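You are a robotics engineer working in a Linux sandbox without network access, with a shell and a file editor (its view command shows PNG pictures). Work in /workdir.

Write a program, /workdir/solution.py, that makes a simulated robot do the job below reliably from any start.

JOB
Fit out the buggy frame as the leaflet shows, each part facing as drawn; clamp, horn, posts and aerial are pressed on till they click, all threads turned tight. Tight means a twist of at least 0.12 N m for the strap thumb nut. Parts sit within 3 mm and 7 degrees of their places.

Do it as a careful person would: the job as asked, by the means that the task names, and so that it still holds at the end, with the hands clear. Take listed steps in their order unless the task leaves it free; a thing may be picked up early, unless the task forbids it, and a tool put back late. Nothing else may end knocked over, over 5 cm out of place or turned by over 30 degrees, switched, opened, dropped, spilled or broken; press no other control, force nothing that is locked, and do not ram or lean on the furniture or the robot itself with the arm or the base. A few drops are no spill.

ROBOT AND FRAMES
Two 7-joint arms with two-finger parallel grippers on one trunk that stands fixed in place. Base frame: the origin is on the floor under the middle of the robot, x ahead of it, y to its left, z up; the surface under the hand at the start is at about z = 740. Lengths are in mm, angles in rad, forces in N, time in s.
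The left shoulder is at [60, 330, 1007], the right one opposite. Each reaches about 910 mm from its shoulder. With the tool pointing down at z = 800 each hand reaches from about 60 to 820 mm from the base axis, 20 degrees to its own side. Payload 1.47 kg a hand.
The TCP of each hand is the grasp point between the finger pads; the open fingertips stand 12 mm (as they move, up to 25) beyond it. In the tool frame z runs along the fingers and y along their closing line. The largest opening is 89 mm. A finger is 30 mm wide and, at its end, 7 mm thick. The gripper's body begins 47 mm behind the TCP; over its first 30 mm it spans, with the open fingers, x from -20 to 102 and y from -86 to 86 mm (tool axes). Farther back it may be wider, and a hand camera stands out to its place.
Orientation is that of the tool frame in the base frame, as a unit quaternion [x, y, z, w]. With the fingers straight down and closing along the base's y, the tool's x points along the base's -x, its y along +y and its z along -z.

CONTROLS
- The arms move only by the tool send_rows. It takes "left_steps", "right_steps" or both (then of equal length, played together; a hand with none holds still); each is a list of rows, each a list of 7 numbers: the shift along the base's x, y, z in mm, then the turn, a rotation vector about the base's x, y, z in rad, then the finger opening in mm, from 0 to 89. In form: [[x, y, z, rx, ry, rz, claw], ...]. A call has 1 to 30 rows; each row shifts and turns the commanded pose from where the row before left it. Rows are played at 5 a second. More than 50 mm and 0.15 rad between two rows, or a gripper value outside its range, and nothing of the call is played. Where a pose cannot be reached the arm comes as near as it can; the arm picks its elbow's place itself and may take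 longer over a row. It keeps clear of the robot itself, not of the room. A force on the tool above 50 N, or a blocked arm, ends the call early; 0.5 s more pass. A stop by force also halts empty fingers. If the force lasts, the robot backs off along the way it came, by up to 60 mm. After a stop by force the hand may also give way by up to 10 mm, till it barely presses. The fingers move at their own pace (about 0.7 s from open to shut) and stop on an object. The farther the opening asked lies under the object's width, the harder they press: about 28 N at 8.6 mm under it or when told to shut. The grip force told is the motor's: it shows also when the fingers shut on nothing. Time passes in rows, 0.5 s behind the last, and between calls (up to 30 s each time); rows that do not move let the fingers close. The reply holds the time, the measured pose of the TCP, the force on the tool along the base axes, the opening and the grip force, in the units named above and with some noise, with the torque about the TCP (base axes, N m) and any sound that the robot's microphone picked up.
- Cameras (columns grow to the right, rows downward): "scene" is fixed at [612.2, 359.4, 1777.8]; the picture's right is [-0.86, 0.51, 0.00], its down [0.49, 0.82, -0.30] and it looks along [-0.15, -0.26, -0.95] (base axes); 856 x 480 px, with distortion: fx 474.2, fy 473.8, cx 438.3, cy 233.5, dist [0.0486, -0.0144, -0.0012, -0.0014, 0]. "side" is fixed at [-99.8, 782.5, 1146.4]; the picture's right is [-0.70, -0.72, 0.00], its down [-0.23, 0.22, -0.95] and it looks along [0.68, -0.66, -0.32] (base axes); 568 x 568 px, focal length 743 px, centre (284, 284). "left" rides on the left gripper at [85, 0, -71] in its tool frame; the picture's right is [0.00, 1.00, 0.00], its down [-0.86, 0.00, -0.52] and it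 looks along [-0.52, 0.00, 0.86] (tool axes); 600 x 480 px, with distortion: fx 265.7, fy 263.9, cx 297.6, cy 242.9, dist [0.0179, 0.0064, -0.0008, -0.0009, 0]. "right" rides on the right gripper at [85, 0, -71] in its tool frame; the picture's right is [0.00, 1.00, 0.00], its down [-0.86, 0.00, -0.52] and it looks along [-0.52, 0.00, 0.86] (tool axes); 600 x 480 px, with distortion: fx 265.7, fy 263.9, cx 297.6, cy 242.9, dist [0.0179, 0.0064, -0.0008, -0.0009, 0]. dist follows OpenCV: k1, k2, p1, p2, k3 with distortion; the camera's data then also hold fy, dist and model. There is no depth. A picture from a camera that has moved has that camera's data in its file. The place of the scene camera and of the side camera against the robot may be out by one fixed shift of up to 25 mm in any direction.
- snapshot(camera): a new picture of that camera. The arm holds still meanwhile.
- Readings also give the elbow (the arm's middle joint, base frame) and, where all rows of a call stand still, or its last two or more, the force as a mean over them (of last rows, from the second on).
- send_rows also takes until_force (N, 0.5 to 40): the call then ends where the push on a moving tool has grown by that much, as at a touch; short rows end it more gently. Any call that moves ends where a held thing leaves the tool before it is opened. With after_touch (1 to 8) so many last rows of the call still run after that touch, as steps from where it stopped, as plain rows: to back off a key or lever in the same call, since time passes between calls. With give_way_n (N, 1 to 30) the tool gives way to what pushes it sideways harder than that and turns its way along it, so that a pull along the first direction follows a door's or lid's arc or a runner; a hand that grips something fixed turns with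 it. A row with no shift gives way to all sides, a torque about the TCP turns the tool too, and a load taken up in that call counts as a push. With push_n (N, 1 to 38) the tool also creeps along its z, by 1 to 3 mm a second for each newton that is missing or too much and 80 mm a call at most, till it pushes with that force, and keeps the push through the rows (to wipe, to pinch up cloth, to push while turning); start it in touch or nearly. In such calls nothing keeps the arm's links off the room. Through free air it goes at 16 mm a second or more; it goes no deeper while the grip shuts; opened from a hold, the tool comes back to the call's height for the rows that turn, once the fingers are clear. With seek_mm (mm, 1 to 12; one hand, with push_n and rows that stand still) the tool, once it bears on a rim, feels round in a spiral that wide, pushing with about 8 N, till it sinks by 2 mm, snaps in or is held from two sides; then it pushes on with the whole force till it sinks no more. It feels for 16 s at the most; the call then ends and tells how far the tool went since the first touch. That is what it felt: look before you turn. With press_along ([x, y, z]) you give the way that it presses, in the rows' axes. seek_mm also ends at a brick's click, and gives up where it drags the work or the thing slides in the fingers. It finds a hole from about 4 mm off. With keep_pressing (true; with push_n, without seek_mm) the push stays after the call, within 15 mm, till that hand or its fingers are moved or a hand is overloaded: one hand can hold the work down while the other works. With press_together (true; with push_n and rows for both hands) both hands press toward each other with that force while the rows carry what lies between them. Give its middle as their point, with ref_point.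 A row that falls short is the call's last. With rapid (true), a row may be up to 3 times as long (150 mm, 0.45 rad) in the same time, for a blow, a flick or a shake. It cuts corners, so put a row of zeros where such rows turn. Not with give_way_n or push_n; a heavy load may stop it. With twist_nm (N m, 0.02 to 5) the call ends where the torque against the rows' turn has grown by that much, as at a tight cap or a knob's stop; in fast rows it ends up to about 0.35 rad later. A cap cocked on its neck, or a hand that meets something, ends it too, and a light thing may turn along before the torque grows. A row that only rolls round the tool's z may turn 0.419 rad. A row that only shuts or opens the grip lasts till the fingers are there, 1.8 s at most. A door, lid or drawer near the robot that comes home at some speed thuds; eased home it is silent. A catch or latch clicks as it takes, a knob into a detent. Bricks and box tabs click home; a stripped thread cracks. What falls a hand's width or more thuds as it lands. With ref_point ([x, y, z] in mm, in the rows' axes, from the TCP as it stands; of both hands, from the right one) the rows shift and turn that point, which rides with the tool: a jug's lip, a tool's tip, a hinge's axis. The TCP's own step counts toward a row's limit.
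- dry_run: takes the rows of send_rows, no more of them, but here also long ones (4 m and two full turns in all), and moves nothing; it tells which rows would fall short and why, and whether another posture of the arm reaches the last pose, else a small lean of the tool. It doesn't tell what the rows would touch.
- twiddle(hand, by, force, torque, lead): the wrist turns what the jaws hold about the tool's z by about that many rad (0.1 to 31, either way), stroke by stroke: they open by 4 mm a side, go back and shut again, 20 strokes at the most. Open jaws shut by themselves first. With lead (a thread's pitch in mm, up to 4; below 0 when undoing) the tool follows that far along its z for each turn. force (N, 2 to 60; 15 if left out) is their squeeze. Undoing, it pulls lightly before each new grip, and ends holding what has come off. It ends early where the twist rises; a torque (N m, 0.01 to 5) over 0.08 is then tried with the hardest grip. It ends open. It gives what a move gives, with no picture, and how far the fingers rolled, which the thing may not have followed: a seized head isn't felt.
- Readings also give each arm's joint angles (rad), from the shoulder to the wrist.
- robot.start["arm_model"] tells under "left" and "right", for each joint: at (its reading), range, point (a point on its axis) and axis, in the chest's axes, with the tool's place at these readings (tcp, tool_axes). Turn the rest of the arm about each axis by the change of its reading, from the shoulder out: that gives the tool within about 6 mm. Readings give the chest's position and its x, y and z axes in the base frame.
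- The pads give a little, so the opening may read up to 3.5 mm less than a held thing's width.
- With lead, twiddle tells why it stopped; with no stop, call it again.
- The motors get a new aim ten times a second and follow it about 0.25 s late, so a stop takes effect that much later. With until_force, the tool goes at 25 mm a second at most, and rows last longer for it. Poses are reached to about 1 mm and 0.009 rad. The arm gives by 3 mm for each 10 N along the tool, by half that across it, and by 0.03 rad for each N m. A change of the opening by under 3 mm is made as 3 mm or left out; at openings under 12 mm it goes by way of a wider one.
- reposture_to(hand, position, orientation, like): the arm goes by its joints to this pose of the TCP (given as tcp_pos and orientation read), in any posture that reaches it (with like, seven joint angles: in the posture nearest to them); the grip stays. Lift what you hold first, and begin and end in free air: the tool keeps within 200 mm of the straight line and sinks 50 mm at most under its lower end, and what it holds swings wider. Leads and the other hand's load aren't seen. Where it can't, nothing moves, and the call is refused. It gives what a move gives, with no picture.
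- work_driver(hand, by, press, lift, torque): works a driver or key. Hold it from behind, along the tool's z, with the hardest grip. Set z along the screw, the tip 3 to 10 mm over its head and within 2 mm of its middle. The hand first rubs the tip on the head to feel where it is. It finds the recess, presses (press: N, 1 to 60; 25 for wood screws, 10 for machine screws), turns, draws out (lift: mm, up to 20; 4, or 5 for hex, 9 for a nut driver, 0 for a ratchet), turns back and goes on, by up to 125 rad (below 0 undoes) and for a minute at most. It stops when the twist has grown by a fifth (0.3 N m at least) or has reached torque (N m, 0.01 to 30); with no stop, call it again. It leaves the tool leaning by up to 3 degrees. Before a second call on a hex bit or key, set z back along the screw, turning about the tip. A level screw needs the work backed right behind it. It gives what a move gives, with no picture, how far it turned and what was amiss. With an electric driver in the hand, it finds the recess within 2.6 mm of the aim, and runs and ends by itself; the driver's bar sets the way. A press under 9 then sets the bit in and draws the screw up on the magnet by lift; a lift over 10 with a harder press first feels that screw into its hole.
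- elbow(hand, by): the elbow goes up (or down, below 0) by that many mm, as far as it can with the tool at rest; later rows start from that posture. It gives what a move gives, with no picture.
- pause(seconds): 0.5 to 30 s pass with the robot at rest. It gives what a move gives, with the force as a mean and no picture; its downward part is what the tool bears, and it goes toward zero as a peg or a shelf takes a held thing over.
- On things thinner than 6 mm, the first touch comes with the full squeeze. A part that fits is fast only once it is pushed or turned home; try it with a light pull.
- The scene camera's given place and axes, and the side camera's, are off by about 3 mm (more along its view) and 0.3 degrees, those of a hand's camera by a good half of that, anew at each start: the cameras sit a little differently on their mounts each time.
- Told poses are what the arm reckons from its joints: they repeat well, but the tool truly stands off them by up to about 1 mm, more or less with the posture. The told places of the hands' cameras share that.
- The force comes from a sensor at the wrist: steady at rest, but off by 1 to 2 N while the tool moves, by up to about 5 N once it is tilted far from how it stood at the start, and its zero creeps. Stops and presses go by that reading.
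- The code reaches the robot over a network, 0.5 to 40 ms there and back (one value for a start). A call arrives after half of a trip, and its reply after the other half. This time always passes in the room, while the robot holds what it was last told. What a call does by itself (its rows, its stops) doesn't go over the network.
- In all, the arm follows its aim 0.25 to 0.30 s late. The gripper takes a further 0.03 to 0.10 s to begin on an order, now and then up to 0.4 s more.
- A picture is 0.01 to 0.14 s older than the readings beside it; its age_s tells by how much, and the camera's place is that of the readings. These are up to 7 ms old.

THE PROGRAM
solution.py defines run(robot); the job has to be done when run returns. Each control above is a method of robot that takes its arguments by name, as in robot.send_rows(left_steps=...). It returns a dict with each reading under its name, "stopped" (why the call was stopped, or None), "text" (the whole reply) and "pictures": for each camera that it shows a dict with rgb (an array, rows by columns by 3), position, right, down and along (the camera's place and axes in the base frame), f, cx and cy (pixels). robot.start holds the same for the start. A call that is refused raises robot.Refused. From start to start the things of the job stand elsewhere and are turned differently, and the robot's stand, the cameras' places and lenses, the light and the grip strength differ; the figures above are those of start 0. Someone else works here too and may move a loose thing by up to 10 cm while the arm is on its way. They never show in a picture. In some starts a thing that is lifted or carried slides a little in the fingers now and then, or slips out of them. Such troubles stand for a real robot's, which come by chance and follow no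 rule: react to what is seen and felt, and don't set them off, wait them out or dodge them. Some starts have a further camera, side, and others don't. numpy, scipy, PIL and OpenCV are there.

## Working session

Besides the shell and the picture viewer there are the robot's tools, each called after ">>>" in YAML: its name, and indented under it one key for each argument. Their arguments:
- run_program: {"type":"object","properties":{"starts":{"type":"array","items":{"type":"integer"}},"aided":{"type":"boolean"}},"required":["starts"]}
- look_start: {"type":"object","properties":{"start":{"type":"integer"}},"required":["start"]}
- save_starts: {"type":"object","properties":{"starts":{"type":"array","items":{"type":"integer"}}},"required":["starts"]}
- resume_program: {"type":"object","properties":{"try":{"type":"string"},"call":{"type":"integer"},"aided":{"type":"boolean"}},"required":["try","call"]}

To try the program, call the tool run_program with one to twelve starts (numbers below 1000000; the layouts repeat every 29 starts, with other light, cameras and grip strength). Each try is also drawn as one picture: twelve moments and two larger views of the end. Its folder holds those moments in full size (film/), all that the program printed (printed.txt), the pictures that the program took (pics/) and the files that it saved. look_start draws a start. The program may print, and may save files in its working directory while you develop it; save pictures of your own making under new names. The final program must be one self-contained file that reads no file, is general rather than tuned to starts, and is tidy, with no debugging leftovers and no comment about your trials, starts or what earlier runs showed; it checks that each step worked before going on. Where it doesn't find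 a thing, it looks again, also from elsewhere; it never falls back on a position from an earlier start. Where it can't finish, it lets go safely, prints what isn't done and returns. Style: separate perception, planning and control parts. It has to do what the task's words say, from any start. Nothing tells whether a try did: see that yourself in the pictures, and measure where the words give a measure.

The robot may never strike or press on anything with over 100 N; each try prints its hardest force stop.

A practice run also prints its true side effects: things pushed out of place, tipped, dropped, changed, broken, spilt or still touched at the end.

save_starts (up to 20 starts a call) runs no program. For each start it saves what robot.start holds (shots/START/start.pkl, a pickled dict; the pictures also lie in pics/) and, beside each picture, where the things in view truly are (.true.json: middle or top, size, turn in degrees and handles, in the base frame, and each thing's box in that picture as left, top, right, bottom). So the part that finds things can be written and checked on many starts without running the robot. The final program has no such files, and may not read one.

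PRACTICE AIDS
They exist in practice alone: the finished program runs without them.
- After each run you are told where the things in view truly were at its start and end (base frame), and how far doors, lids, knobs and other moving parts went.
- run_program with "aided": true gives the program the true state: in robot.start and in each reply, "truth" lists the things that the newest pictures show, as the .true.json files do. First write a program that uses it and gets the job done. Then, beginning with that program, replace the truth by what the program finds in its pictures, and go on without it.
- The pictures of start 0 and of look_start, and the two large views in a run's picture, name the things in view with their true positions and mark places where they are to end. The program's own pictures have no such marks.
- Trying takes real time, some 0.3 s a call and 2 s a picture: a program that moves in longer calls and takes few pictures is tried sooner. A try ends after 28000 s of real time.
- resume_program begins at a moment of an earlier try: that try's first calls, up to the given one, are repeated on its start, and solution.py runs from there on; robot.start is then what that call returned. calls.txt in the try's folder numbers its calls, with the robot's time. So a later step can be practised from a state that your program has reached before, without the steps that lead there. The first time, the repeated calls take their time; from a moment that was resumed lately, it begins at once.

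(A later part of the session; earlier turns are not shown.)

View /workdir/out/m1.png

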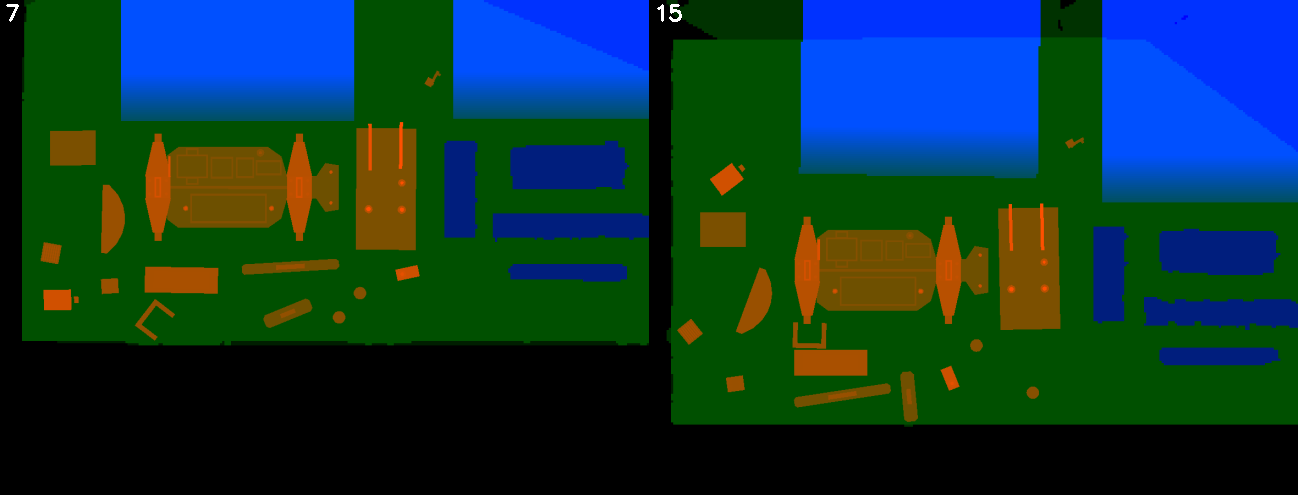

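```bash
cd /workdir; ls; ls dev dev/src; wc -l dev/src/*; cat dev/build.sh; cat dev/hook.py
```

```text
dev
out
pics
runs
shots
solution.py
start0
dev:
__pycache__
ba.py
both.sh
build.sh
dims.py
ex.py
exp1.py
geo.py
hook.py
joint.py
lib.py
mont.py
ortho.py
par.py
show.py
src
t1.py
t2.py
t3.py
t_all.py
t_finger.py
t_frame.py
t_hand.py
t_leaf.py
t_map.py
t_plan.py
t_stock.py
t_why.py

dev/src:
a_geometry.py
b_models.py
c_vision.py
d_search.py
e_planning.py
f_control.py
  214 dev/src/a_geometry.py
  246 dev/src/b_models.py
  277 dev/src/c_vision.py
  334 dev/src/d_search.py
  416 dev/src/e_planning.py
  395 dev/src/f_control.py
 1882 total
# build.sh            -> final program (lines marked "# DEV" are left out)
# build.sh dev [RESUME [ONLY]] -> with the hook
cd /workdir
if [ -z "$1" ]; then cat dev/src/*.py | grep -v '# DEV$' > solution.py
else cat dev/src/*.py > solution.py
  R=None; [ -n "$2" ] && [ "$2" != "-" ] && R="'/workdir/runs/$2.pkl'"
  printf '\n\nRESUME=%s\nONLY=%s\n' "$R" "${3:-None}" >> solution.py; cat dev/hook.py >> solution.py; [ -n "$EXTRA" ] && cat dev/$EXTRA >> solution.py
fi
python3 -c "import ast;ast.parse(open('/workdir/solution.py').read())"; wc -l solution.py


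# ---- dev hook (not part of the final program)
import pickle as _pk, traceback as _tb, time as _time, builtins as _b
np.set_printoptions(suppress=True,linewidth=200)
_looks=[]; _job=[]; _log=open('log.txt','w'); _calls=[0]
def note(*a,end='\n'): _b.print(*a,end=end,file=_log,flush=True)
def print(*a,**k): note(*a); _b.print(*a,**k)
def note_fit(name,fit,before,near):
    change=fit.place@inverse(before)
    note(f"{name} {fit.share:.2f}/{fit.count}",*(carry(change,near)-near).round(1),"|",*np.degrees(rotvec_of(change[:3,:3])).round(1),end="; ")
def brief(r): return ' / '.join(l for l in r['text'].split('\n') if not l.startswith(('left_','right_','chest','clock','truth','left joints','right joints')))[:500]
def true_places(r,scene,thing):
    T=r.get('truth') or []
    if not T: return ''
    t=min(T,key=lambda t:np.linalg.norm(thing.middle-t['centre']))
    return f"TRUE {t['name']} {carry(inverse(scene.named('frame')[0].place),t['centre']).round(1)} tilt {t.get('tilt')} yaw {t['yaw']}"
class _Counting:
    def __init__(s,robot,start): s._r=robot; s.start=start; s.Refused=robot.Refused
    def __getattr__(s,name):
        f=getattr(s._r,name)
        def g(**k):
            _calls[0]+=1
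            r=f(**k)
            if r.get('stopped') and 'until_force' not in k: note(f'[call {_calls[0]} {name} stopped: {r["stopped"]}]')
            return r
        return g
def _state(hand):
    sc=_job[0].scene
    return dict(things=[(t.name,t.place.copy(),t.score,t.seated) for t in sc.things] if sc else [],
                held=sc.things.index(hand.thing) if hand.thing else None,hold=None if hand.hold is None else hand.hold.copy())
_look=Hand.look
def _hlook(self):
    cam=copy.copy(self.camera)
    v=_look(self)
    _looks.append(dict(side=self.side,mount=cam.mount,table=cam.table,window=cam.window,opening=self.opening,tool=self.tool,angles=self.angles,before=_state(self),truth=self.reply.get('truth')))
    note(f'#{len(_looks)-1}',end=' ')
    return v
Hand.look=_hlook
_play=Hand.play
def _hplay(self,*a,**k):
    if _looks and 'after' not in _looks[-1]: _looks[-1]['after']=_state(_job[0].hands[_looks[-1]['side']])
    return _play(self,*a,**k)
Hand.play=_hplay
def _scene_dict(sc): return {k:v for k,v in sc.__dict__.items() if k!='things'} if sc else None
def _plain(r): return {k:v for k,v in r.items() if k!='pictures'}
_init=Job.__init__
_saved=_pk.load(open(RESUME,'rb')) if RESUME else None
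def _jinit(self,robot):
    _init(self,_Counting(robot,_saved['start'] if _saved else robot.start)); _job.append(self)
Job.__init__=_jinit
def _checkpoint(job,label):
    hands={s:dict(cam=h.camera.__dict__,reply=_plain(h.reply),parked=h.parked,claw=h.claw) for s,h in job.hands.items()}
    _pk.dump(dict(start=_plain(job.robot.start),calls=_calls[0],scene=_scene_dict(job.scene),hands=hands,done=_done,
                  things=[(t.name,t.place,t.score,t.seated) for t in job.scene.things]),open(f'state{label}.pkl','wb'))
    note(f'<<state{label} call {_calls[0]} clock {max(h.reply["clock"] for h in job.hands.values())} real {_time.time()-_t0:.0f} cpu {_time.process_time():.0f}>>')
_done=[]; _t0=_time.time()
_survey=Job.survey
def _hsurvey(self):
    if not _saved:
        _survey(self); note('missing',self.scene.missing()); return _checkpoint(self,'S')
    _calls[0]=_saved['calls']; _done.extend(_saved['done'])
    self.scene=Scene.__new__(Scene); self.scene.__dict__.update(_saved['scene']); self.scene.things=[Thing(*t) for t in _saved['things']]
    for t in self.scene.things: t.place=pose(t.place[:3,3],Rotation.from_matrix(t.place[:3,:3]).as_matrix())
    for s,h in self.hands.items():
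        d=_saved['hands'][s]; h.camera.__dict__.update(d['cam']); h.read(d['reply']); h.parked,h.claw=d['parked'],d['claw']
Job.survey=_hsurvey
_fit=Job.fit
def _hfit(self,step):
    i=[k for k,s in enumerate(STEPS) if s is step][0]
    if i in _done or (ONLY is not None and i not in ONLY): return
    _fit(self,step); _done.append(i); _checkpoint(self,i)
Job.fit=_hfit
_run=run
def run(robot):
    try: _run(robot)
    except Exception: print(_tb.format_exc()[-900:])
    finally:
        if _looks and 'after' not in _looks[-1]: _looks[-1]['after']=_state(_job[0].hands[_looks[-1]['side']])
        _pk.dump((_looks,_scene_dict(_job[0].scene),_plain(_job[0].robot.start)),open('looks.pkl','wb'))
```

```bash
cd /workdir; cat dev/src/a_geometry.py dev/src/b_models.py
```

```text
"""Fits out the buggy frame as its leaflet shows.

The file has five parts: geometry, the models of the things, perception (finding things in
the hand cameras' pictures), planning (grips, postures and ways) and control (the job itself).
Lengths are in mm, angles in rad; a pose is a 4 x 4 matrix.
"""
import copy
import functools
import itertools
from dataclasses import dataclass, field

import cv2
import numpy as np
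from scipy.spatial.transform import Rotation

# ======================================================================================
# Geometry
# ======================================================================================

X, Y, Z = np.eye(3)


def unit(v):
    v = np.asarray(v, float)
    return v / np.maximum(np.linalg.norm(v, axis=-1, keepdims=True), 1e-12)


def turn(rotvec):
    return Rotation.from_rotvec(rotvec).as_matrix()


def rotvec_of(matrix):
    return Rotation.from_matrix(matrix).as_rotvec()


def pose(position=(0, 0, 0), axes=None):
    result = np.eye(4)
    result[:3, 3] = position
    if axes is not None:
        result[:3, :3] = axes
    return result


def flat_pose(x, y, z, yaw=0.0):
    return pose((x, y, z), turn(Z * yaw))


def inverse(p):
    return np.linalg.inv(p)


def carry(p, points):
    """The points, given in the axes of pose p, in the axes that p is given in."""
    return np.asarray(points, float) @ p[:3, :3].T + p[:3, 3]


def shifted(p, by):
    return pose(p[:3, 3] + by, p[:3, :3])


def turned(p, rotvec, about):
    rotation = turn(rotvec)
    return pose(about + rotation @ (p[:3, 3] - about), rotation @ p[:3, :3])


def yaw_of(p):
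    return np.arctan2(p[1, 0] - p[0, 1], p[0, 0] + p[1, 1])


def angle_between(a, b):
    """The angle of the turn that takes pose a to pose b."""
    return np.arccos(np.clip((np.trace(a[:3, :3].T @ b[:3, :3]) - 1) / 2, -1, 1))


def wrapped(angle, period=2 * np.pi):
    return (angle + period / 2) % period - period / 2


@dataclass
class Solid:
    """A convex solid between two like outlines; its edges are looked for if it is sharp."""
    colour: str
    bottom: np.ndarray
    top: np.ndarray
    sharp: bool = True


def slab(colour, outline, low, high, axis=2, sharp=True):
    rings = [np.insert(np.array(outline, float), axis, level, axis=1) for level in (low, high)]
    return Solid(colour, *rings, sharp=sharp)


def box(colour, x0, x1, y0, y1, z0, z1, sharp=True):
    return slab(colour, [(x0, y0), (x1, y0), (x1, y1), (x0, y1)], z0, z1, sharp=sharp)


def rod(colour, start, end, radius, end_radius=None, sides=20, sharp=True):
    along = unit(np.subtract(end, start))
    first = unit(np.cross(Y if abs(along[1]) < 0.9 else X, along))
    angles = np.arange(sides) * 2 * np.pi / sides
    ring = np.outer(np.cos(angles), first) + np.outer(np.sin(angles), np.cross(along, first))
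    ring *= 2 / (1 + np.cos(np.pi / sides))
    return Solid(colour, start + ring * radius, end + ring * (end_radius or radius), sharp)


def peg(colour, x, y, low, high, radius, end_radius=None, sides=20, sharp=True):
    return rod(colour, (x, y, low), (x, y, high), radius, end_radius, sides, sharp)


def mirrored(half):
    """An outline from its half on one side of the first axis."""
    return list(half) + [(a, -b) for a, b in reversed(half) if b]


class Shape:
    """A rigid set of convex solids, with points spread along its edges and over its faces."""

    def __init__(self, solids, spacing=2.0):
        self.solids = solids
        self.corners = np.vstack([np.vstack([s.bottom, s.top]) for s in solids])
        self.middle = (self.corners.min(0) + self.corners.max(0)) / 2
        self.radius = np.linalg.norm(self.corners - self.middle, axis=1).max()
        self.planes = [self._planes(s) for s in solids]
        rings = [np.vstack([s.bottom, s.top]) for s in solids]
        self.lows = np.array([r.min(0) for r in rings])
        self.highs = np.array([r.max(0) for r in rings])
        self.colours = np.array([COLOUR_NAMES.index(s.colour) for s in solids])
        self._spread_edges(spacing)
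        self._spread_skin(1.5 * spacing)
        self.grain = np.clip(np.sqrt(len(self.skin)) * spacing / 35, 0.7, 6)

    @staticmethod
    def _planes(solid):
        """Outward normals and offsets: the sides first, then the bottom and the top."""
        bottom, top = solid.bottom, solid.top
        sides = np.cross(np.roll(bottom, -1, 0) - bottom, top - bottom)
        cap = np.cross(bottom - bottom[0], np.roll(bottom, -1, 0) - bottom[0]).sum(0)
        normals = unit(np.vstack([sides, cap, cap]))
        anchors = np.vstack([bottom, bottom[0], top[0]])
        inside = (bottom.mean(0) + top.mean(0)) / 2
        normals *= np.sign(((anchors - inside) * normals).sum(1))[:, None]
        return normals, (anchors * normals).sum(1)

    def _spread_edges(self, spacing):
        rows = [np.zeros((0, 13))]
        for index, (solid, (normals, _)) in enumerate(zip(self.solids, self.planes)):
            count = len(solid.bottom) if solid.sharp else 0
            for i in range(count):
                j = (i + 1) % count
                for a, b, other in ((solid.bottom[i], solid.bottom[j], count),
                                    (solid.top[i], solid.top[j], count + 1),
                                    (solid.bottom[i], solid.top[i], (i - 1) % count)):
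                    length = np.linalg.norm(b - a)
                    if length > 0.5:
                        n = max(1, int(length / spacing))
                        points = a + np.outer((np.arange(n) + 0.5) / n, b - a)
                        rest = np.r_[(b - a) / length, normals[i], normals[other], index]
                        rows.append(np.hstack([points, np.tile(rest, (n, 1))]))
        rows = np.vstack(rows)
        self.edge_points, self.edge_runs = rows[:, 0:3], rows[:, 3:6]
        self.edge_faces = rows[:, 6:9], rows[:, 9:12]
        self.edge_solids = rows[:, 12].astype(int)

    def _spread_skin(self, spacing):
        points, normals, colours = [], [], []
        for solid, (faces, _), colour in zip(self.solids, self.planes, self.colours):
            count = len(solid.bottom)
            patches = [(solid.bottom[i - 1], solid.bottom[i], solid.top[i - 1], solid.top[i],
                        faces[(i - 1) % count]) for i in range(count)]
            for ring, face in ((solid.bottom, faces[-2]), (solid.top, faces[-1])):
                patches += [(ring[i], ring[i + 1], ring[-i - 1], ring[-i - 2], face)
                            for i in range((count - 1) // 2)]
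            for a, b, c, d, face in patches:
                n = int(max(np.linalg.norm(b - a), np.linalg.norm(d - c)) / spacing) + 1
                m = int(max(np.linalg.norm(c - a), np.linalg.norm(d - b)) / spacing) + 1
                u, v = [g.reshape(-1, 1) for g in np.meshgrid((np.arange(n) + 0.5) / n,
                                                              (np.arange(m) + 0.5) / m)]
                points.append((a + u * (b - a)) * (1 - v) + (c + u * (d - c)) * v)
                normals.append(np.tile(face, (n * m, 1)))
                colours.append(np.full(n * m, colour))
        points, normals, colours = np.vstack(points), np.vstack(normals), np.hstack(colours)
        cells = np.hstack([np.floor(points / spacing), np.round(normals), colours[:, None]])
        keep = np.unique(cells, axis=0, return_index=True)[1]
        keep = keep[self.distance(points[keep] + 0.03 * normals[keep], 0.1) > 0]
        self.skin, self.skin_normals, self.skin_colours = points[keep], normals[keep], colours[keep]

    def distance(self, points, within):
        """How far each point lies outside the shape (a little less at corners), up to within."""
        result = np.full(len(points), float(within))
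        if len(points):
            near = np.all((self.lows - within < points.max(0)) & (self.highs + within > points.min(0)), 1)
            for index in np.flatnonzero(near):
                normals, offsets = self.planes[index]
                result = np.minimum(result, (points @ normals.T - offsets).max(1))
        return result

    def cast(self, origin, rays):
        """For each ray from origin the distance to the first solid met, and that solid."""
        depth, which = np.full(len(rays), np.inf), np.full(len(rays), -1)
        to = (self.lows + self.highs) / 2 - origin
        reach = ((self.highs - self.lows) ** 2).sum(1) / 4
        near = (to ** 2).sum(1) - np.maximum(rays @ to.T, 0) ** 2 < reach
        for index in np.flatnonzero(near.any(0)):
            some = np.flatnonzero(near[:, index])
            normals, offsets = self.planes[index]
            slope = rays[some] @ normals.T
            at = (offsets - normals @ origin) / np.where(np.abs(slope) < 1e-9, 1e-9, slope)
            enter = np.where(slope <= -1e-9, at, -np.inf).max(1)
            leave = np.where(slope > -1e-9, at, np.inf).min(1)
            first = (enter < leave) & (enter > 0) & (enter < depth[some])
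            depth[some[first]], which[some[first]] = enter[first], index
        return depth, which


# ======================================================================================
# Models of the things
# ======================================================================================

# Each colour as it looks in even light, and how much darker and brighter it may be lit.
PALETTE = {
    "table": ((170, 150, 115), 0.5, 1.4), "black": ((58, 57, 55), 0.3, 1.7),
    "plate": ((130, 135, 137), 0.55, 1.2), "steel": ((175, 175, 172), 0.4, 1.5),
    "white": ((185, 182, 173), 0.6, 1.4), "red": ((175, 45, 42), 0.4, 1.5),
    "green": ((52, 112, 58), 0.45, 1.6), "orange": ((190, 102, 42), 0.5, 1.4),
    "purple": ((105, 68, 145), 0.35, 1.5), "yellow": ((185, 150, 42), 0.45, 1.4),
    "blue": ((42, 92, 160), 0.4, 1.5), "lime": ((160, 170, 45), 0.5, 1.4),
    "brass": ((165, 120, 50), 0.5, 1.4), "board": ((140, 105, 70), 0.55, 1.2),
    "hole": ((20, 20, 20), 0.0, 3.0), "finger": ((35, 34, 32), 0.3, 1.7),
}
GREYS = ("black", "plate", "steel", "white")
VIVID = ("red", "green", "orange", "purple", "blue")
COLOUR_NAMES = list(PALETTE)
COLOURS = np.array([colour for colour, _, _ in PALETTE.values()], float)
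# Colour steps are weighed so that a change of hue counts for more than a shadow.
_SHADE = unit(COLOURS[0])
CONTRAST = 2.0 * np.eye(3) - 1.3 * np.outer(_SHADE, _SHADE)


def block(colour, x, y, length, width, low, high, sharp=True):
    return box(colour, x - length / 2, x + length / 2, y - width / 2, y + width / 2, low, high, sharp)


def walls(colour, x, y, length, width, low, high, thick=2.5):
    """Four walls round a pocket of the given inner size."""
    return [wall for side in (0.5, -0.5) for wall in (
        block(colour, x, y + side * (width + thick), length + 2 * thick, thick, low, high),
        block(colour, x + side * (length + thick), y, thick, width, low, high))]


def chamfered(a, b, cut):
    return mirrored([(a, b - cut), (a - cut, b), (cut - a, b), (-a, b - cut)])


def hole(x, y, level, radius):
    return peg("hole", x, y, level - 0.1, level + 0.1, radius, sides=12)


def frame_solids():
    """The buggy frame: x points to its front, z is the height over the table."""
    solids = [slab("plate", mirrored([(106.6, 18), (95.6, 56), (71.6, 73), (-91, 73), (-111, 58)]), 0, 3.3),
              box("plate", -150, 165, -20, 20, 0, 3.3, sharp=False),
              slab("black", mirrored([(200, 40), (176, 44), (160, 20.3)]), 0, 3.3),
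              rod("blue", (-107, 0, 8.8), (107, 0, 8.8), 2.2),
              block("blue", -107.8, 37.6, 3.6, 36.8, 3.3, 40.2),
              block("green", -12, 36, 29.6, 27.6, 3.3, 3.6),
              block("orange", 30, 36, 21.8, 25.6, 3.3, 3.6),
              block("purple", 73, 36, 35.8, 15.4, 3.3, 3.6),
              peg("black", 58, 63, 3.3, 11.6, 6.4), peg("black", 58, 63, 11.6, 18.2, 2.1)]
    for x, y, length, width, top in ((-66, 38, 51.5, 37.5, 11.6), (-12, 36, 35.5, 33.5, 9.8),
                                     (30, 36, 27.5, 31.5, 9.8), (73, 36, 41.5, 21.5, 9.8),
                                     (0, -38, 133.5, 47.5, 10.9), (-66, 12, 17.3, 9, 10.3),
                                     (-66, 64, 17.3, 9, 10.3)):
        solids += walls("black", x, y, length, width, 3.3, top)
    for end in (1, -1):
        axle = 128.5 * end
        solids += [peg("black", 78 * end, -38, 3.3, 27.2, 4.35), peg("steel", 78 * end, -38, 27.2, 39.2, 2.5),
                   peg("steel", 186, 28 * end, 3.3, 35, 2.5), block("black", axle, 0, 44, 38.2, 3.3, 29.1)]
        solids += walls("black", axle, 0, 6.5, 31.5, 29.1, 37.9)
        for side in (1, -1):
            solids += [peg("steel", axle + k * 15.1, side * 12.1, 29.1, 31.3, 2.3, sides=12) for k in (1, -1)]
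            solids += [slab("black", [(axle + dx, side * y) for dx, y in ((-23, 20), (23, 20), (9, 82), (-9, 82))],
                            4, 28, sharp=False),
                       rod("blue", (axle, side * 82, 16), (axle, side * 97, 16), 6, sharp=False)]
    return solids


def stay_solids(colour, height):
    wing = [(16, 11.5), (42, height - 11.4), (42, height - 2.6), (39.4, height)]
    return [block(colour, 0, 0, 5, 30, 0, 11.5),
            slab(colour, wing + [(-y, z) for y, z in reversed(wing)], -2.5, 2.5, axis=0)]


LEAFLET_HEIGHT, LEAFLET_SLOPE = 300, 1.9


def leaflet_shape(right, left):
    """A leaflet on its stand: it leans back along x from its lower edge."""
    top = LEAFLET_HEIGHT / LEAFLET_SLOPE
    return Shape([slab("white", [(0, 0), (top, 0), (top, LEAFLET_HEIGHT)], right, left, axis=1, sharp=False)], 40)


@dataclass
class Kind:
    """A sort of thing: how it looks, how it may lie, and where it can be pinched.

    rests are the directions that may point down, the usual one first. It looks the same in so
    many turns about its z (ROUND for any). A pinch is a point, a closing line and a width.
    """
    solids: list
    key: str
    rests: list
    turns: int = 1
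    pinches: list = ()
    spacing: float = 1.5
    usual: int = 1
    stands: list = ()

    def shape(self):
        return Shape(self.solids, self.spacing)

    def variants(self, place):
        return [place @ flat_pose(0, 0, 0, 2 * np.pi * k / self.turns) for k in range(self.turns)]

    def resting(self, down, x, y, level, yaw):
        """Its pose with that direction down and its middle over x, y."""
        axes = turn(Z * yaw) @ Rotation.align_vectors([-Z], [down])[0].as_matrix()
        middle = axes @ self.shape.middle
        return pose((x - middle[0], y - middle[1], level - (self.shape.corners @ axes[2]).min()), axes)


ROUND = 24
KINDS = {
    "frame": Kind(frame_solids(), "plate", [-Z], spacing=2.0),
    "rack": Kind([block("board", 0, 0, 108, 220, 0, 8)], "board", [-Z], 2, spacing=2.0),
    "cradle": Kind([block("board", 0, 0, 82, 62, 0, 8)], "board", [-Z], 2, spacing=2.0),
    "servo": Kind([block("purple", 0, 0, 40, 20, 0, 25.6), block("black", 0, 0, 40, 20, 25.6, 35),
                   peg("black", 10, 0, 35, 37.7, 6.4), peg("brass", 10, 0, 37.7, 43.5, 2.7, sides=12)],
                  "purple", [-Z, Y, -Y, X, -X], 1, [((0, 0, 22), Y, 20), ((0, 0, 22), X, 40)]),
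    "receiver": Kind([block("orange", 0, 0, 26, 30, 0, 18)]
                     + [block("black", x, y, 2.9, 6.9, 18, 18.1)
                        for x in (-7.5, -2.5, 2.5, 7.5) for y in (9.5, -9.5)],
                     "orange", [-Z, Y, X, Z], 2, [((0, 0, 15.5), Y, 30), ((0, 0, 15.5), X, 26)]),
    "controller": Kind([block("green", 0, 0, 34, 32, 0, 16.5)]
                       + [block("steel", 0, 4.06 * k, 28, 1.5, 16.5, 23) for k in range(-3, 4)],
                       "green", [-Z, Y, X, Z], 2, [((0, 0, 15.5), Y, 32), ((0, 0, 15.5), X, 34)]),
    "motor": Kind([peg("steel", 0, 0, -24.5, 16, 18, sides=32), peg("red", 0, 0, 16, 24.5, 18, sides=32),
                   peg("brass", 0, 0, -37.5, -30.5, 5.5, sides=12)],
                  "steel", [-X, Z], ROUND, [((0, 0, 0), Y, 36)]),
    "pack": Kind([block("yellow", 0, 0, 119.4, 46, 0, 23), block("black", 0, 0, 99.6, 29.8, 23, 23.1)]
                 + [block("black", x, 0, 6.3, 46, 0, 23) for x in (62.85, -62.85)],
                 "yellow", [-Z, Y, Z], 2, [((0, 0, 17), Y, 46), ((0, 0, 11.5), Z, 23)]),
    "horn": Kind([peg("red", 0, 0, 0, 12.3, 6.8, sides=24), box("red", -3, 3, -24.6, -5, 7.7, 11.9),
                  peg("steel", 0, 0, 12.3, 13.8, 2.2, sides=10), peg("steel", 0, -20.8, 11.9, 16.5, 1.9, sides=8),
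                  hole(0, 0, 0, 3.3)],
                 "red", [(1, -0.156, 0), (-1, -0.156, 0), -Z, (0, -0.4, -0.917), (0, -0.16, 1)], 1,
                 [((0, 0, 10), X, 13.6), ((-1.3, -8.8, 9.8), (0.154, 0.988, 0), 31.6),
                  ((1.3, -8.8, 9.8), (-0.154, 0.988, 0), 31.6), ((0, 0, 6.9), Z, 13.8)], spacing=1.0, usual=3,
                 stands=[(-Z, 0, 0), (-Z, 7, 9), ((0.4, 0, -0.92), 0, 2), ((-0.4, 0, -0.92), 0, 2)]),
    "clamp": Kind([block("yellow", 0, 0, 15.6, 59.6, 37.6, 45.7)]
                  + [block("yellow", 0, y, 15.6, 7.6, 0.3, 37.6) for y in (26, -26)],
                  "yellow", [X, -Z, Z, Y], 2, [((0, 0, 34), Y, 59.6), ((0, 0, 41), X, 15.6), ((0, 0, 41.6), Z, 8.1)]),
    "buffer": Kind([slab("black", mirrored([(22.8, 8), (19, 25.6), (8.9, 44.9), (-7.1, 61.8), (-18, 61.8)]), 0, 17.8),
                    hole(0, 28, 17.8, 3.5), hole(0, -28, 17.8, 3.5)],
                   "black", [-Z, -X], 1, [((2.4, 0, 10), X, 40.8), ((2.4, 0, 8.9), Z, 17.8)]),
    "strap": Kind([slab("white", chamfered(88, 9, 4), 0, 5.2), block("white", 0, 0, 51, 7.2, 5.2, 17.5),
                   hole(78, 0, 5.2, 3), hole(-78, 0, 5.2, 3)],
                  "white", [-Z, (0, 1, 0.44), Z], 2, [((0, 0, 14.5), Y, 7.2), ((0, 0, 14.5), X, 51)]),
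    "brace": Kind([slab("white", chamfered(12, 45, 5), 0, 4.2), block("white", 0, 0, 7, 26.8, 4.2, 15.5),
                   hole(0, 28, 4.2, 3.5), hole(0, -28, 4.2, 3.5)],
                  "white", [-Z, (1, 0, 0.75), Z], 2, [((0, 0, 13.4), X, 7), ((0, 0, 13.4), Y, 26.8)]),
    "nut": Kind([peg("red", 0, 0, 3, 11.5, 10.9, sides=28), peg("red", 0, 0, 0, 3, 7), hole(0, 0, 11.5, 2.8),
                 hole(0, 0, 0, 2.8)], "red", [-Z, Z, X], ROUND, [((0, 0, 7.5), Y, 21.8)], spacing=1.0),
    "tall stay": Kind(stay_solids("blue", 52), "blue", [-Z, X], 2, [((0, 0, 40), X, 5)]),
    "short stay": Kind(stay_solids("red", 38), "red", [-Z, X], 2, [((0, 0, 27), X, 5)]),
    "post": Kind([peg("black", 0, 0, 0, 16.6, 6.9), peg("black", 0, 0, 16.6, 20, 6.9, 3.45),
                  peg("black", 0, 0, 20, 55.3, 3.45, sides=16), peg("black", 0, 0, 55.3, 59.5, 3.45, 2, sides=16)],
                 "black", [-Z, (1, 0, 0.09)], ROUND, [((0, 0, 32), Y, 6.9)], spacing=1.0),
    "aerial": Kind([peg("lime", 0, 0, 0, 17, 6.2), peg("lime", 0, 0, 17, 21, 6.2, 1.5),
                    peg("lime", 0, 0, 21, 89.6, 1.5, sides=12), peg("black", 0, 0, 89.6, 96.7, 2.4, sides=12)],
                   "lime", [-Z, (1, 0, 0.048)], ROUND, [((0, 0, 33), Y, 3)], spacing=1.0),
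}


SPLINE = (10, 0, 37.7)
RACKED = ("tall stay", "short stay", "post", "aerial")


@dataclass
class Step:
    """A part's seat in the frame's axes, how far it slides in, and how it is made fast.

    A part with a crown is pressed on that point by the shut fingers, any other one on its shoulder.
    """
    name: str
    seat: np.ndarray
    entry: float
    fastening: str = None
    crown: tuple = None


STEPS = [
    Step("servo", pose((73, 36, 3.3)), 6.5),
    Step("receiver", pose((30, 36, 3.3)), 6.5),
    Step("controller", pose((-12, 36, 3.3)), 6.5),
    Step("motor", pose((-66, 38, 21.3), np.array([Z, -Y, X]).T), 8.3),
    Step("pack", pose((0, -38, 3.3)), 7.6),
    Step("horn", pose((83, 36, 41)), 5.8, "click", (0, 3, 13.8)),
    Step("clamp", pose((-66, 38, 3.3)), 7.0, "click", (0, 0, 45.7)),
    Step("buffer", pose((186, 0, 3.3)), 31.7),
    Step("strap", pose((0, -38, 27.2)), 12.0),
    Step("brace", pose((186, 0, 21.1)), 13.9),
    Step("nut", pose((78, -38, 32.4)), 6.8, "thread"),
    Step("nut", pose((-78, -38, 32.4)), 6.8, "thread"),
    Step("tall stay", pose((-128.5, 0, 29.1)), 8.8),
    Step("short stay", pose((128.5, 0, 29.1)), 8.8),
    Step("post", pose((186, 28, 25.3)), 9.7, "click"),
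    Step("post", pose((186, -28, 25.3)), 9.7, "click"),
    Step("aerial", pose((58, 63, 11.6)), 6.6, "click"),
]


def finger_outline(half_width, tip, cut):
    return [(-half_width, -38), (half_width, -38), (half_width, tip - cut), (half_width - cut, tip),
            (cut - half_width, tip), (-half_width, tip - cut)]


# A finger has its origin at the tip of its pad's face; a knuckle swings about the x axis.
FINGER = Shape([slab("finger", finger_outline(14.4, -1.8, 1.7), -0.1, 1.9, axis=1),
                slab("finger", finger_outline(15.9, -0.7, 2.4), 1.9, 6.7, axis=1),
                box("finger", -7.9, 7.9, 6.7, 13.6, -45, -9.1)], 1.5)
LINK = Shape([slab("finger", [(4, -39), (15, -39), (49, -72), (42, -80), (20, -66), (4, -50)], -8, 8, axis=0,
                   sharp=False)], 4.0)
KNUCKLE = Shape([box("finger", -15, 15, 0, 62, -7, 7, sharp=False)], 4.0)
PALM = Shape([Solid("white", *[np.array([(x, 50, z), (x, -50, z), (-x, -50, z), (-x, 50, z)], float)
                               for x, z in ((24, -48), (38, -100))], sharp=False)], 4.0)
CASING = Shape([box("white", -40, 40, -48, 48, -185, -100, sharp=False),
                box("black", -56, -30, -17, 17, -121, -83, sharp=False),
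                slab("black", [(102, -61), (70, -78), (30, -130), (36, -150), (118, -88)], -19, 19, axis=1,
                     sharp=False)], 5.0)


def fingertip(opening):
    """How far the fingertips stand beyond the TCP."""
    return np.sqrt(55 ** 2 - (opening / 2 - 8.95) ** 2) - 29.6


def gripper_bodies(tool, opening):
    """The two fingers, then the rest of the gripper that its own camera sees."""
    sides = [tool, tool @ flat_pose(0, 0, 0, np.pi)]
    tips = [side @ pose((0, opening / 2, fingertip(opening))) for side in sides]
    swing = pose((0, 20, -74.5), turn(X * np.arccos((opening / 2 - 8.95) / 55)))
    return ([(FINGER, tip) for tip in tips] + [(LINK, tip) for tip in tips]
            + [(KNUCKLE, side @ swing) for side in sides] + [(PALM, tool)])


def merged(bodies):
    """One shape from several bodies (shape, pose)."""
    return Shape([Solid(s.colour, carry(place, s.bottom), carry(place, s.top), s.sharp)
                  for shape, place in bodies for s in shape.solids], 1.5)
```

```bash
cd /workdir; cat dev/src/c_vision.py
```

```text
# ======================================================================================
# Perception
# ======================================================================================

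class Camera:
    """A hand's camera: where it sits on the tool, and how it shows the table's colour."""

    def __init__(self):
        self.mount = pose((85, 0, -70.7), turn(-0.5433 * Y) @ turn(np.pi / 2 * Z))
        self.table = np.array([157.0, 140.0, 108.0])
        self.window = 0.13

    def balanced(self, rgb):
        """The picture with the table top brought to its usual colour."""
        some = rgb[:440:4, ::4].reshape(-1, 3) + 1.0
        off = np.abs(some / some[:, 1:2] - self.table / self.table[1]).max(1)
        table = some[(off < self.window) & (some[:, 1] > 70)]
        if len(table) > 300:
            brightness = np.median(table[:, 1])
            if self.window > 0.1:
                self.table, self.window = np.median(table, 0), 0.05
            self.table = self.table * brightness / self.table[1]
        return (rgb * (COLOURS[0] / self.table)).astype(np.float32)

    def calibrate(self, views):
        """Finds the camera's true place from the outline of the open fingers in its views."""
        fingers = merged(gripper_bodies(np.eye(4), np.mean([view.opening for view in views])))
        still = [copy.copy(view) for view in views]
        for view in still:
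            view.place = self.mount
        fit = fit_pose(fingers, np.eye(4), still, (2.5, 2.5, 2.5, 0.003, 0.003, 0.003),
                       pivot=self.mount[:3, 3], reach=14)
        self.mount = inverse(fit.place) @ self.mount
        for view in views:
            view.place = view.tool @ self.mount
        return fit


def colour_distance(rgb, name):
    """How far pixels are from a colour of the palette, allowing for shade and, if it is vivid, for sheen."""
    colour, darkest, brightest = PALETTE[name]
    colour, sheen = np.float32(colour), 0
    if name in VIVID:
        pale = 1 - colour * colour.sum() / (colour @ colour)
        sheen = np.clip(rgb @ (pale / (pale @ pale)), 0, 50)
        rgb = rgb - sheen[..., None]
    miss = rgb - np.clip(rgb @ (colour / (colour @ colour)), darkest, brightest)[..., None] * colour
    return np.sqrt(np.einsum("ijk,ijk->ij", miss, miss)) + 0.2 * sheen


class View:
    """One picture of a hand's camera, with that camera's place and the gripper before it."""

    def __init__(self, picture, camera, tool, opening):
        self.rgb = camera.balanced(np.asarray(picture["rgb"]))
        self.focal = np.array([picture["f"], picture.get("fy", picture["f"])])
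        self.centre = np.array([picture["cx"], picture["cy"]])
        self.lens = np.array(picture.get("dist", np.zeros(5)), float)
        self.tool = tool
        self.place = self.tool @ camera.mount
        self.opening = opening
        self.gripper = gripper_bodies(self.tool, opening)

    @property
    def eye(self):
        return self.place[:3, 3]

    def project(self, points):
        local = (points - self.eye) @ self.place[:3, :3]
        depth = np.maximum(local[..., 2], 1.0)
        x, y = local[..., 0] / depth, local[..., 1] / depth
        k1, k2, p1, p2, k3 = self.lens
        r2 = np.minimum(x * x + y * y, 3.0)
        radial = 1 + r2 * (k1 + r2 * (k2 + r2 * k3))
        bent = np.stack([x * radial + 2 * p1 * x * y + p2 * (r2 + 2 * x * x),
                         y * radial + 2 * p2 * x * y + p1 * (r2 + 2 * y * y)], -1)
        return bent * self.focal + self.centre

    def rays(self, pixels):
        plain = ((np.asarray(pixels, float) - self.centre) / self.focal).reshape(-1, 1, 2)
        plain = cv2.undistortPoints(plain, np.eye(3), self.lens).reshape(-1, 2)
        return unit(np.c_[plain, np.ones(len(plain))]) @ self.place[:3, :3].T

    def on_level(self, pixels, height):
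        rays = self.rays(pixels)
        return self.eye + rays * ((height - self.eye[2]) / np.minimum(rays[:, 2], -1e-3))[:, None]

    def holds(self, pixels, margin=2):
        size = np.array(self.rgb.shape[1::-1])
        return np.all((pixels >= margin) & (pixels <= size - 1 - margin), -1)

    def sample(self, pixels, image=None, mode=cv2.INTER_CUBIC):
        pixels = np.asarray(pixels, np.float32)
        return cv2.remap(self.rgb if image is None else image, pixels[..., 0], pixels[..., 1], mode,
                         borderMode=cv2.BORDER_REPLICATE)

    def covered(self, bodies, margin, colours=PALETTE):
        """The pixels that these colours of the bodies (shape, pose) cover, and so many more round them."""
        mask = np.zeros(self.rgb.shape[:2], np.uint8)
        for shape, place in bodies:
            for solid in shape.solids:
                corners = carry(place, np.vstack([solid.bottom, solid.top]))
                corners = corners[(corners - self.eye) @ self.place[:3, 2] > 3]
                if len(corners) and solid.colour in colours:
                    hull = cv2.convexHull(np.clip(self.project(corners), -9999, 9999).astype(np.int32))
                    cv2.fillConvexPoly(mask, hull, 1)
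        return cv2.dilate(mask, np.ones((2 * margin + 1,) * 2, np.uint8)).astype(np.float32)

    def open(self):
        """1 where the picture shows the room, 0 where it shows the gripper."""
        return np.pad(1 - self.covered(self.gripper, 3)[1:-1, 1:-1], 1)

    def _matches(self):
        smooth = cv2.GaussianBlur(self.rgb, (0, 0), 0.6)
        distances = [colour_distance(smooth, name) for name in PALETTE]
        nearest, softness = functools.reduce(np.minimum, distances), 3 + 0.045 * smooth.max(-1)
        return {name: np.uint8(255 * np.exp((nearest - distance) / softness))
                for name, distance in zip(PALETTE, distances)}

    def match(self, name):
        """How much each pixel looks like a colour of the palette, from 0 to 1."""
        return self._matches[name] * np.float32(1 / 255)

    def read(self, image, points):
        """The values of an image of this view at a grid of points in the room."""
        return self.sample(self.project(points), image, cv2.INTER_LINEAR)


def cast(bodies, origin, rays):
    """First hits of rays on bodies (shape, pose): distance, colour and the body's number."""
    depth = np.full(len(rays), np.inf)
    colour, body = np.zeros(len(rays), int), np.full(len(rays), -1)
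    for index, (shape, place) in enumerate(bodies):
        to = carry(place, shape.middle) - origin
        if (to @ to - np.maximum(rays @ to, 0) ** 2 < shape.radius ** 2).any():
            hit, solid = shape.cast(carry(inverse(place), origin), rays @ place[:3, :3])
            first = hit < depth
            depth[first], colour[first], body[first] = hit[first], shape.colours[solid[first]], index
    return depth, colour, body


class Outline:
    """The points of a shape's outline that a view shows, and the colour step across each."""

    def __init__(self, view, shape, place, others, most=700):
        eye = carry(inverse(place), view.eye)
        fronts = [((eye - shape.edge_points) * face).sum(1) > 0 for face in shape.edge_faces]
        chosen = np.flatnonzero(fronts[0] != fronts[1])
        chosen = chosen[view.holds(view.project(carry(place, shape.edge_points[chosen])), 4)]
        if len(chosen) > 2 * most:
            chosen = chosen[np.linspace(0, len(chosen) - 1, 2 * most).astype(int)]
        local = shape.edge_points[chosen]
        points, runs = carry(place, local), shape.edge_runs[chosen] @ place[:3, :3].T
        pixels = view.project(points)
        along = unit(view.project(points + 0.1 * runs) - pixels)
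        across = np.c_[along[:, 1], -along[:, 0]]
        sights = unit(points - view.eye)
        outward = unit(np.cross(runs, sights))
        bulge = (shape.edge_faces[0][chosen] + shape.edge_faces[1][chosen]) @ place[:3, :3].T
        outward *= np.sign((outward * bulge).sum(1))[:, None]
        across *= np.sign(((view.project(points + 0.1 * outward) - pixels) * across).sum(1))[:, None]
        distance = np.linalg.norm(points - view.eye, axis=1)
        pixel = (distance / view.focal[0])[:, None]
        rays = [unit(points + side * pixel * outward - view.eye) for side in (-0.3, 0.3, -1.2, 1.6)]
        depth, colour, body = [a.reshape(4, -1) for a in
                               cast([(shape, place)] + list(others), view.eye, np.vstack(rays))]
        keep = ((body[0] == 0) & (colour[0] == shape.colours[shape.edge_solids[chosen]])
                & (depth[0] > distance - 2.5) & (depth[1] > distance - 1.5)
                & (colour[0] == colour[2]) & (colour[1] == colour[3]))
        step = (COLOURS[colour[0]] - COLOURS[colour[1]]) @ CONTRAST.T
        size = np.linalg.norm(step, axis=1)
        keep &= size > 25
        self.view, self.chosen = view, chosen[keep]
        self.local, self.across, self.pixels = local[keep], across[keep], pixels[keep]
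        self.filter = (step[keep] / size[keep, None] ** 2) @ CONTRAST
        self.size = size[keep]

    def strengths(self, reach):
        """How well the picture shows each colour step, at half pixels across the outline."""
        steps = np.arange(-2 * reach - 2, 2 * reach + 3) / 2
        along = np.c_[-self.across[:, 1], self.across[:, 0]]
        line = self.pixels[:, None] + steps[:, None] * self.across[:, None]
        colours = sum(self.view.sample(line + side * along[:, None]) for side in (-0.8, 0, 0.8)) / 3
        profile = np.einsum("nsc,nc->ns", colours, self.filter)
        return (profile[:, :-4] + profile[:, 1:-3] - profile[:, 3:-1] - profile[:, 4:]) / 2

    def offsets(self, strengths, expected, window):
        """The place of the best step near the expected one, and how much it can be trusted."""
        reach = (strengths.shape[1] - 1) / 4
        steps = np.arange(strengths.shape[1]) / 2 - reach
        peaks = np.zeros_like(strengths)
        inner = strengths[:, 1:-1]
        peaks[:, 1:-1] = np.where((inner > strengths[:, :-2]) & (inner >= strengths[:, 2:]), inner, 0)
        best = (peaks * np.exp(-0.5 * ((steps - expected[:, None]) / window) ** 2)).argmax(1)
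        best = np.clip(best, 1, len(steps) - 2)
        rows = np.arange(len(best))
        left, mid, right = (strengths[rows, best + k] for k in (-1, 0, 1))
        fine = np.clip(0.5 * (left - right) / np.minimum(left - 2 * mid + right, -1e-6), -1, 1)
        height = peaks[rows, best]
        trust = np.clip((height - 0.08) / 0.2, 0, 1) * np.clip(height * self.size / 25, 0, 1)
        return steps[best] + fine / 2, trust

    def slopes(self, place, pivot, axes):
        """Pixels across the outline for each mm along, and each rad about, the given axes."""
        points = carry(place, self.local)
        base = self.view.project(points)
        pull = np.stack([((self.view.project(points + 0.01 * a) - base) * self.across).sum(1) * 100
                         for a in np.eye(3)], 1)
        return np.hstack([pull @ axes, np.cross(points - pivot, pull) @ axes])


@dataclass
class Fit:
    place: np.ndarray
    share: float = 0.0  # of the outline that was found where the pose puts it
    count: int = 0      # outline points in view


def fit_pose(shape, start, views, freedom, others=(), axes=np.eye(3), pivot=None, reach=8, slack=0.0):
    """Moves a shape till its outline lies on the edges in the views.

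    freedom says how far it may be off along (mm) and about (rad) the three axes, slack by how many
    pixels each view may be off. others holds, for each view, the bodies that may hide it or lie behind it.
    """
    freedom = np.maximum(np.r_[freedom, [slack] * 2 * len(views)], 1e-6)
    pivot = shape.middle if pivot is None else pivot
    views = [copy.copy(view) for view in views]
    place, moved, fit = start, np.zeros(len(freedom)), Fit(start)
    for stage_reach, window in ((reach, 2.0), (4, 1.5), (3, 1.2), (3, 1.0)):
        about = carry(place, pivot)
        outlines = [Outline(v, shape, place, o) for v, o in zip(views, others or [()] * len(views))]
        slopes = [np.hstack([o.slopes(place, about, axes), np.kron(own, o.across)])
                  for o, own in zip(outlines, np.eye(len(views))) if len(o.local)]
        outlines = [o for o in outlines if len(o.local)]
        if sum(len(o.local) for o in outlines) < 8:
            return Fit(place)
        strengths = [o.strengths(stage_reach) for o in outlines]
        jacobian = np.vstack(slopes)
        step = np.zeros(len(freedom))
        if stage_reach > 4:
            step = best_step(np.vstack(strengths), jacobian, freedom, stage_reach)
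        for _ in range(5):
            found = [o.offsets(s, j @ step, window) for o, s, j in zip(outlines, strengths, slopes)]
            offset, trust = (np.hstack(a) for a in zip(*found))
            miss = offset - jacobian @ step
            weight = trust / (1 + (miss / (0.5 * window)) ** 2) ** 2
            weight *= 4 / (1 + len(weight) / 150)
            normal = jacobian.T @ (jacobian * weight[:, None]) + np.diag(freedom ** -2)
            step = np.linalg.solve(normal, jacobian.T @ (weight * offset) - moved / freedom ** 2)
        moved += step
        place = shifted(turned(place, axes @ step[3:6], about), axes @ step[:3])
        for view, shift in zip(views, step[6:].reshape(-1, 2)):
            view.centre = view.centre + shift
        found = (trust > 0.3) & (np.abs(offset - jacobian @ step) < 1.0)
        fit = Fit(place, found.mean(), len(found))
    return fit


def best_step(strengths, jacobian, freedom, reach):
    """Of a grid of small moves, the one that brings most of the outline onto its edges."""
    if len(strengths) > 300:
        some = np.linspace(0, len(strengths) - 1, 300).astype(int)
        strengths, jacobian = strengths[some], jacobian[some]
    scaled = jacobian * freedom
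    _, sizes, ways = np.linalg.svd(scaled / np.sqrt(len(scaled)), full_matrices=False)
    spans = np.minimum(2 * sizes[:3], 0.7 * reach)
    ticks = [np.linspace(-s, s, 2 * int(s / 0.7) + 1) * (s >= 0.7) / max(size, 1e-9)
             for s, size in zip(spans, sizes)]
    grid = np.stack(np.meshgrid(*ticks), -1).reshape(-1, 3) @ ways[:3]
    at = np.rint(2 * (grid @ scaled.T + reach)).astype(int)
    padded = np.pad(np.clip(strengths, 0, 0.45), ((0, 0), (1, 1)))
    scores = padded[np.arange(len(strengths)), np.clip(at + 1, 0, padded.shape[1] - 1)].mean(1)
    return grid[np.argmax(scores * (1 - 0.02 * (grid ** 2).sum(1)))] * freedom
```

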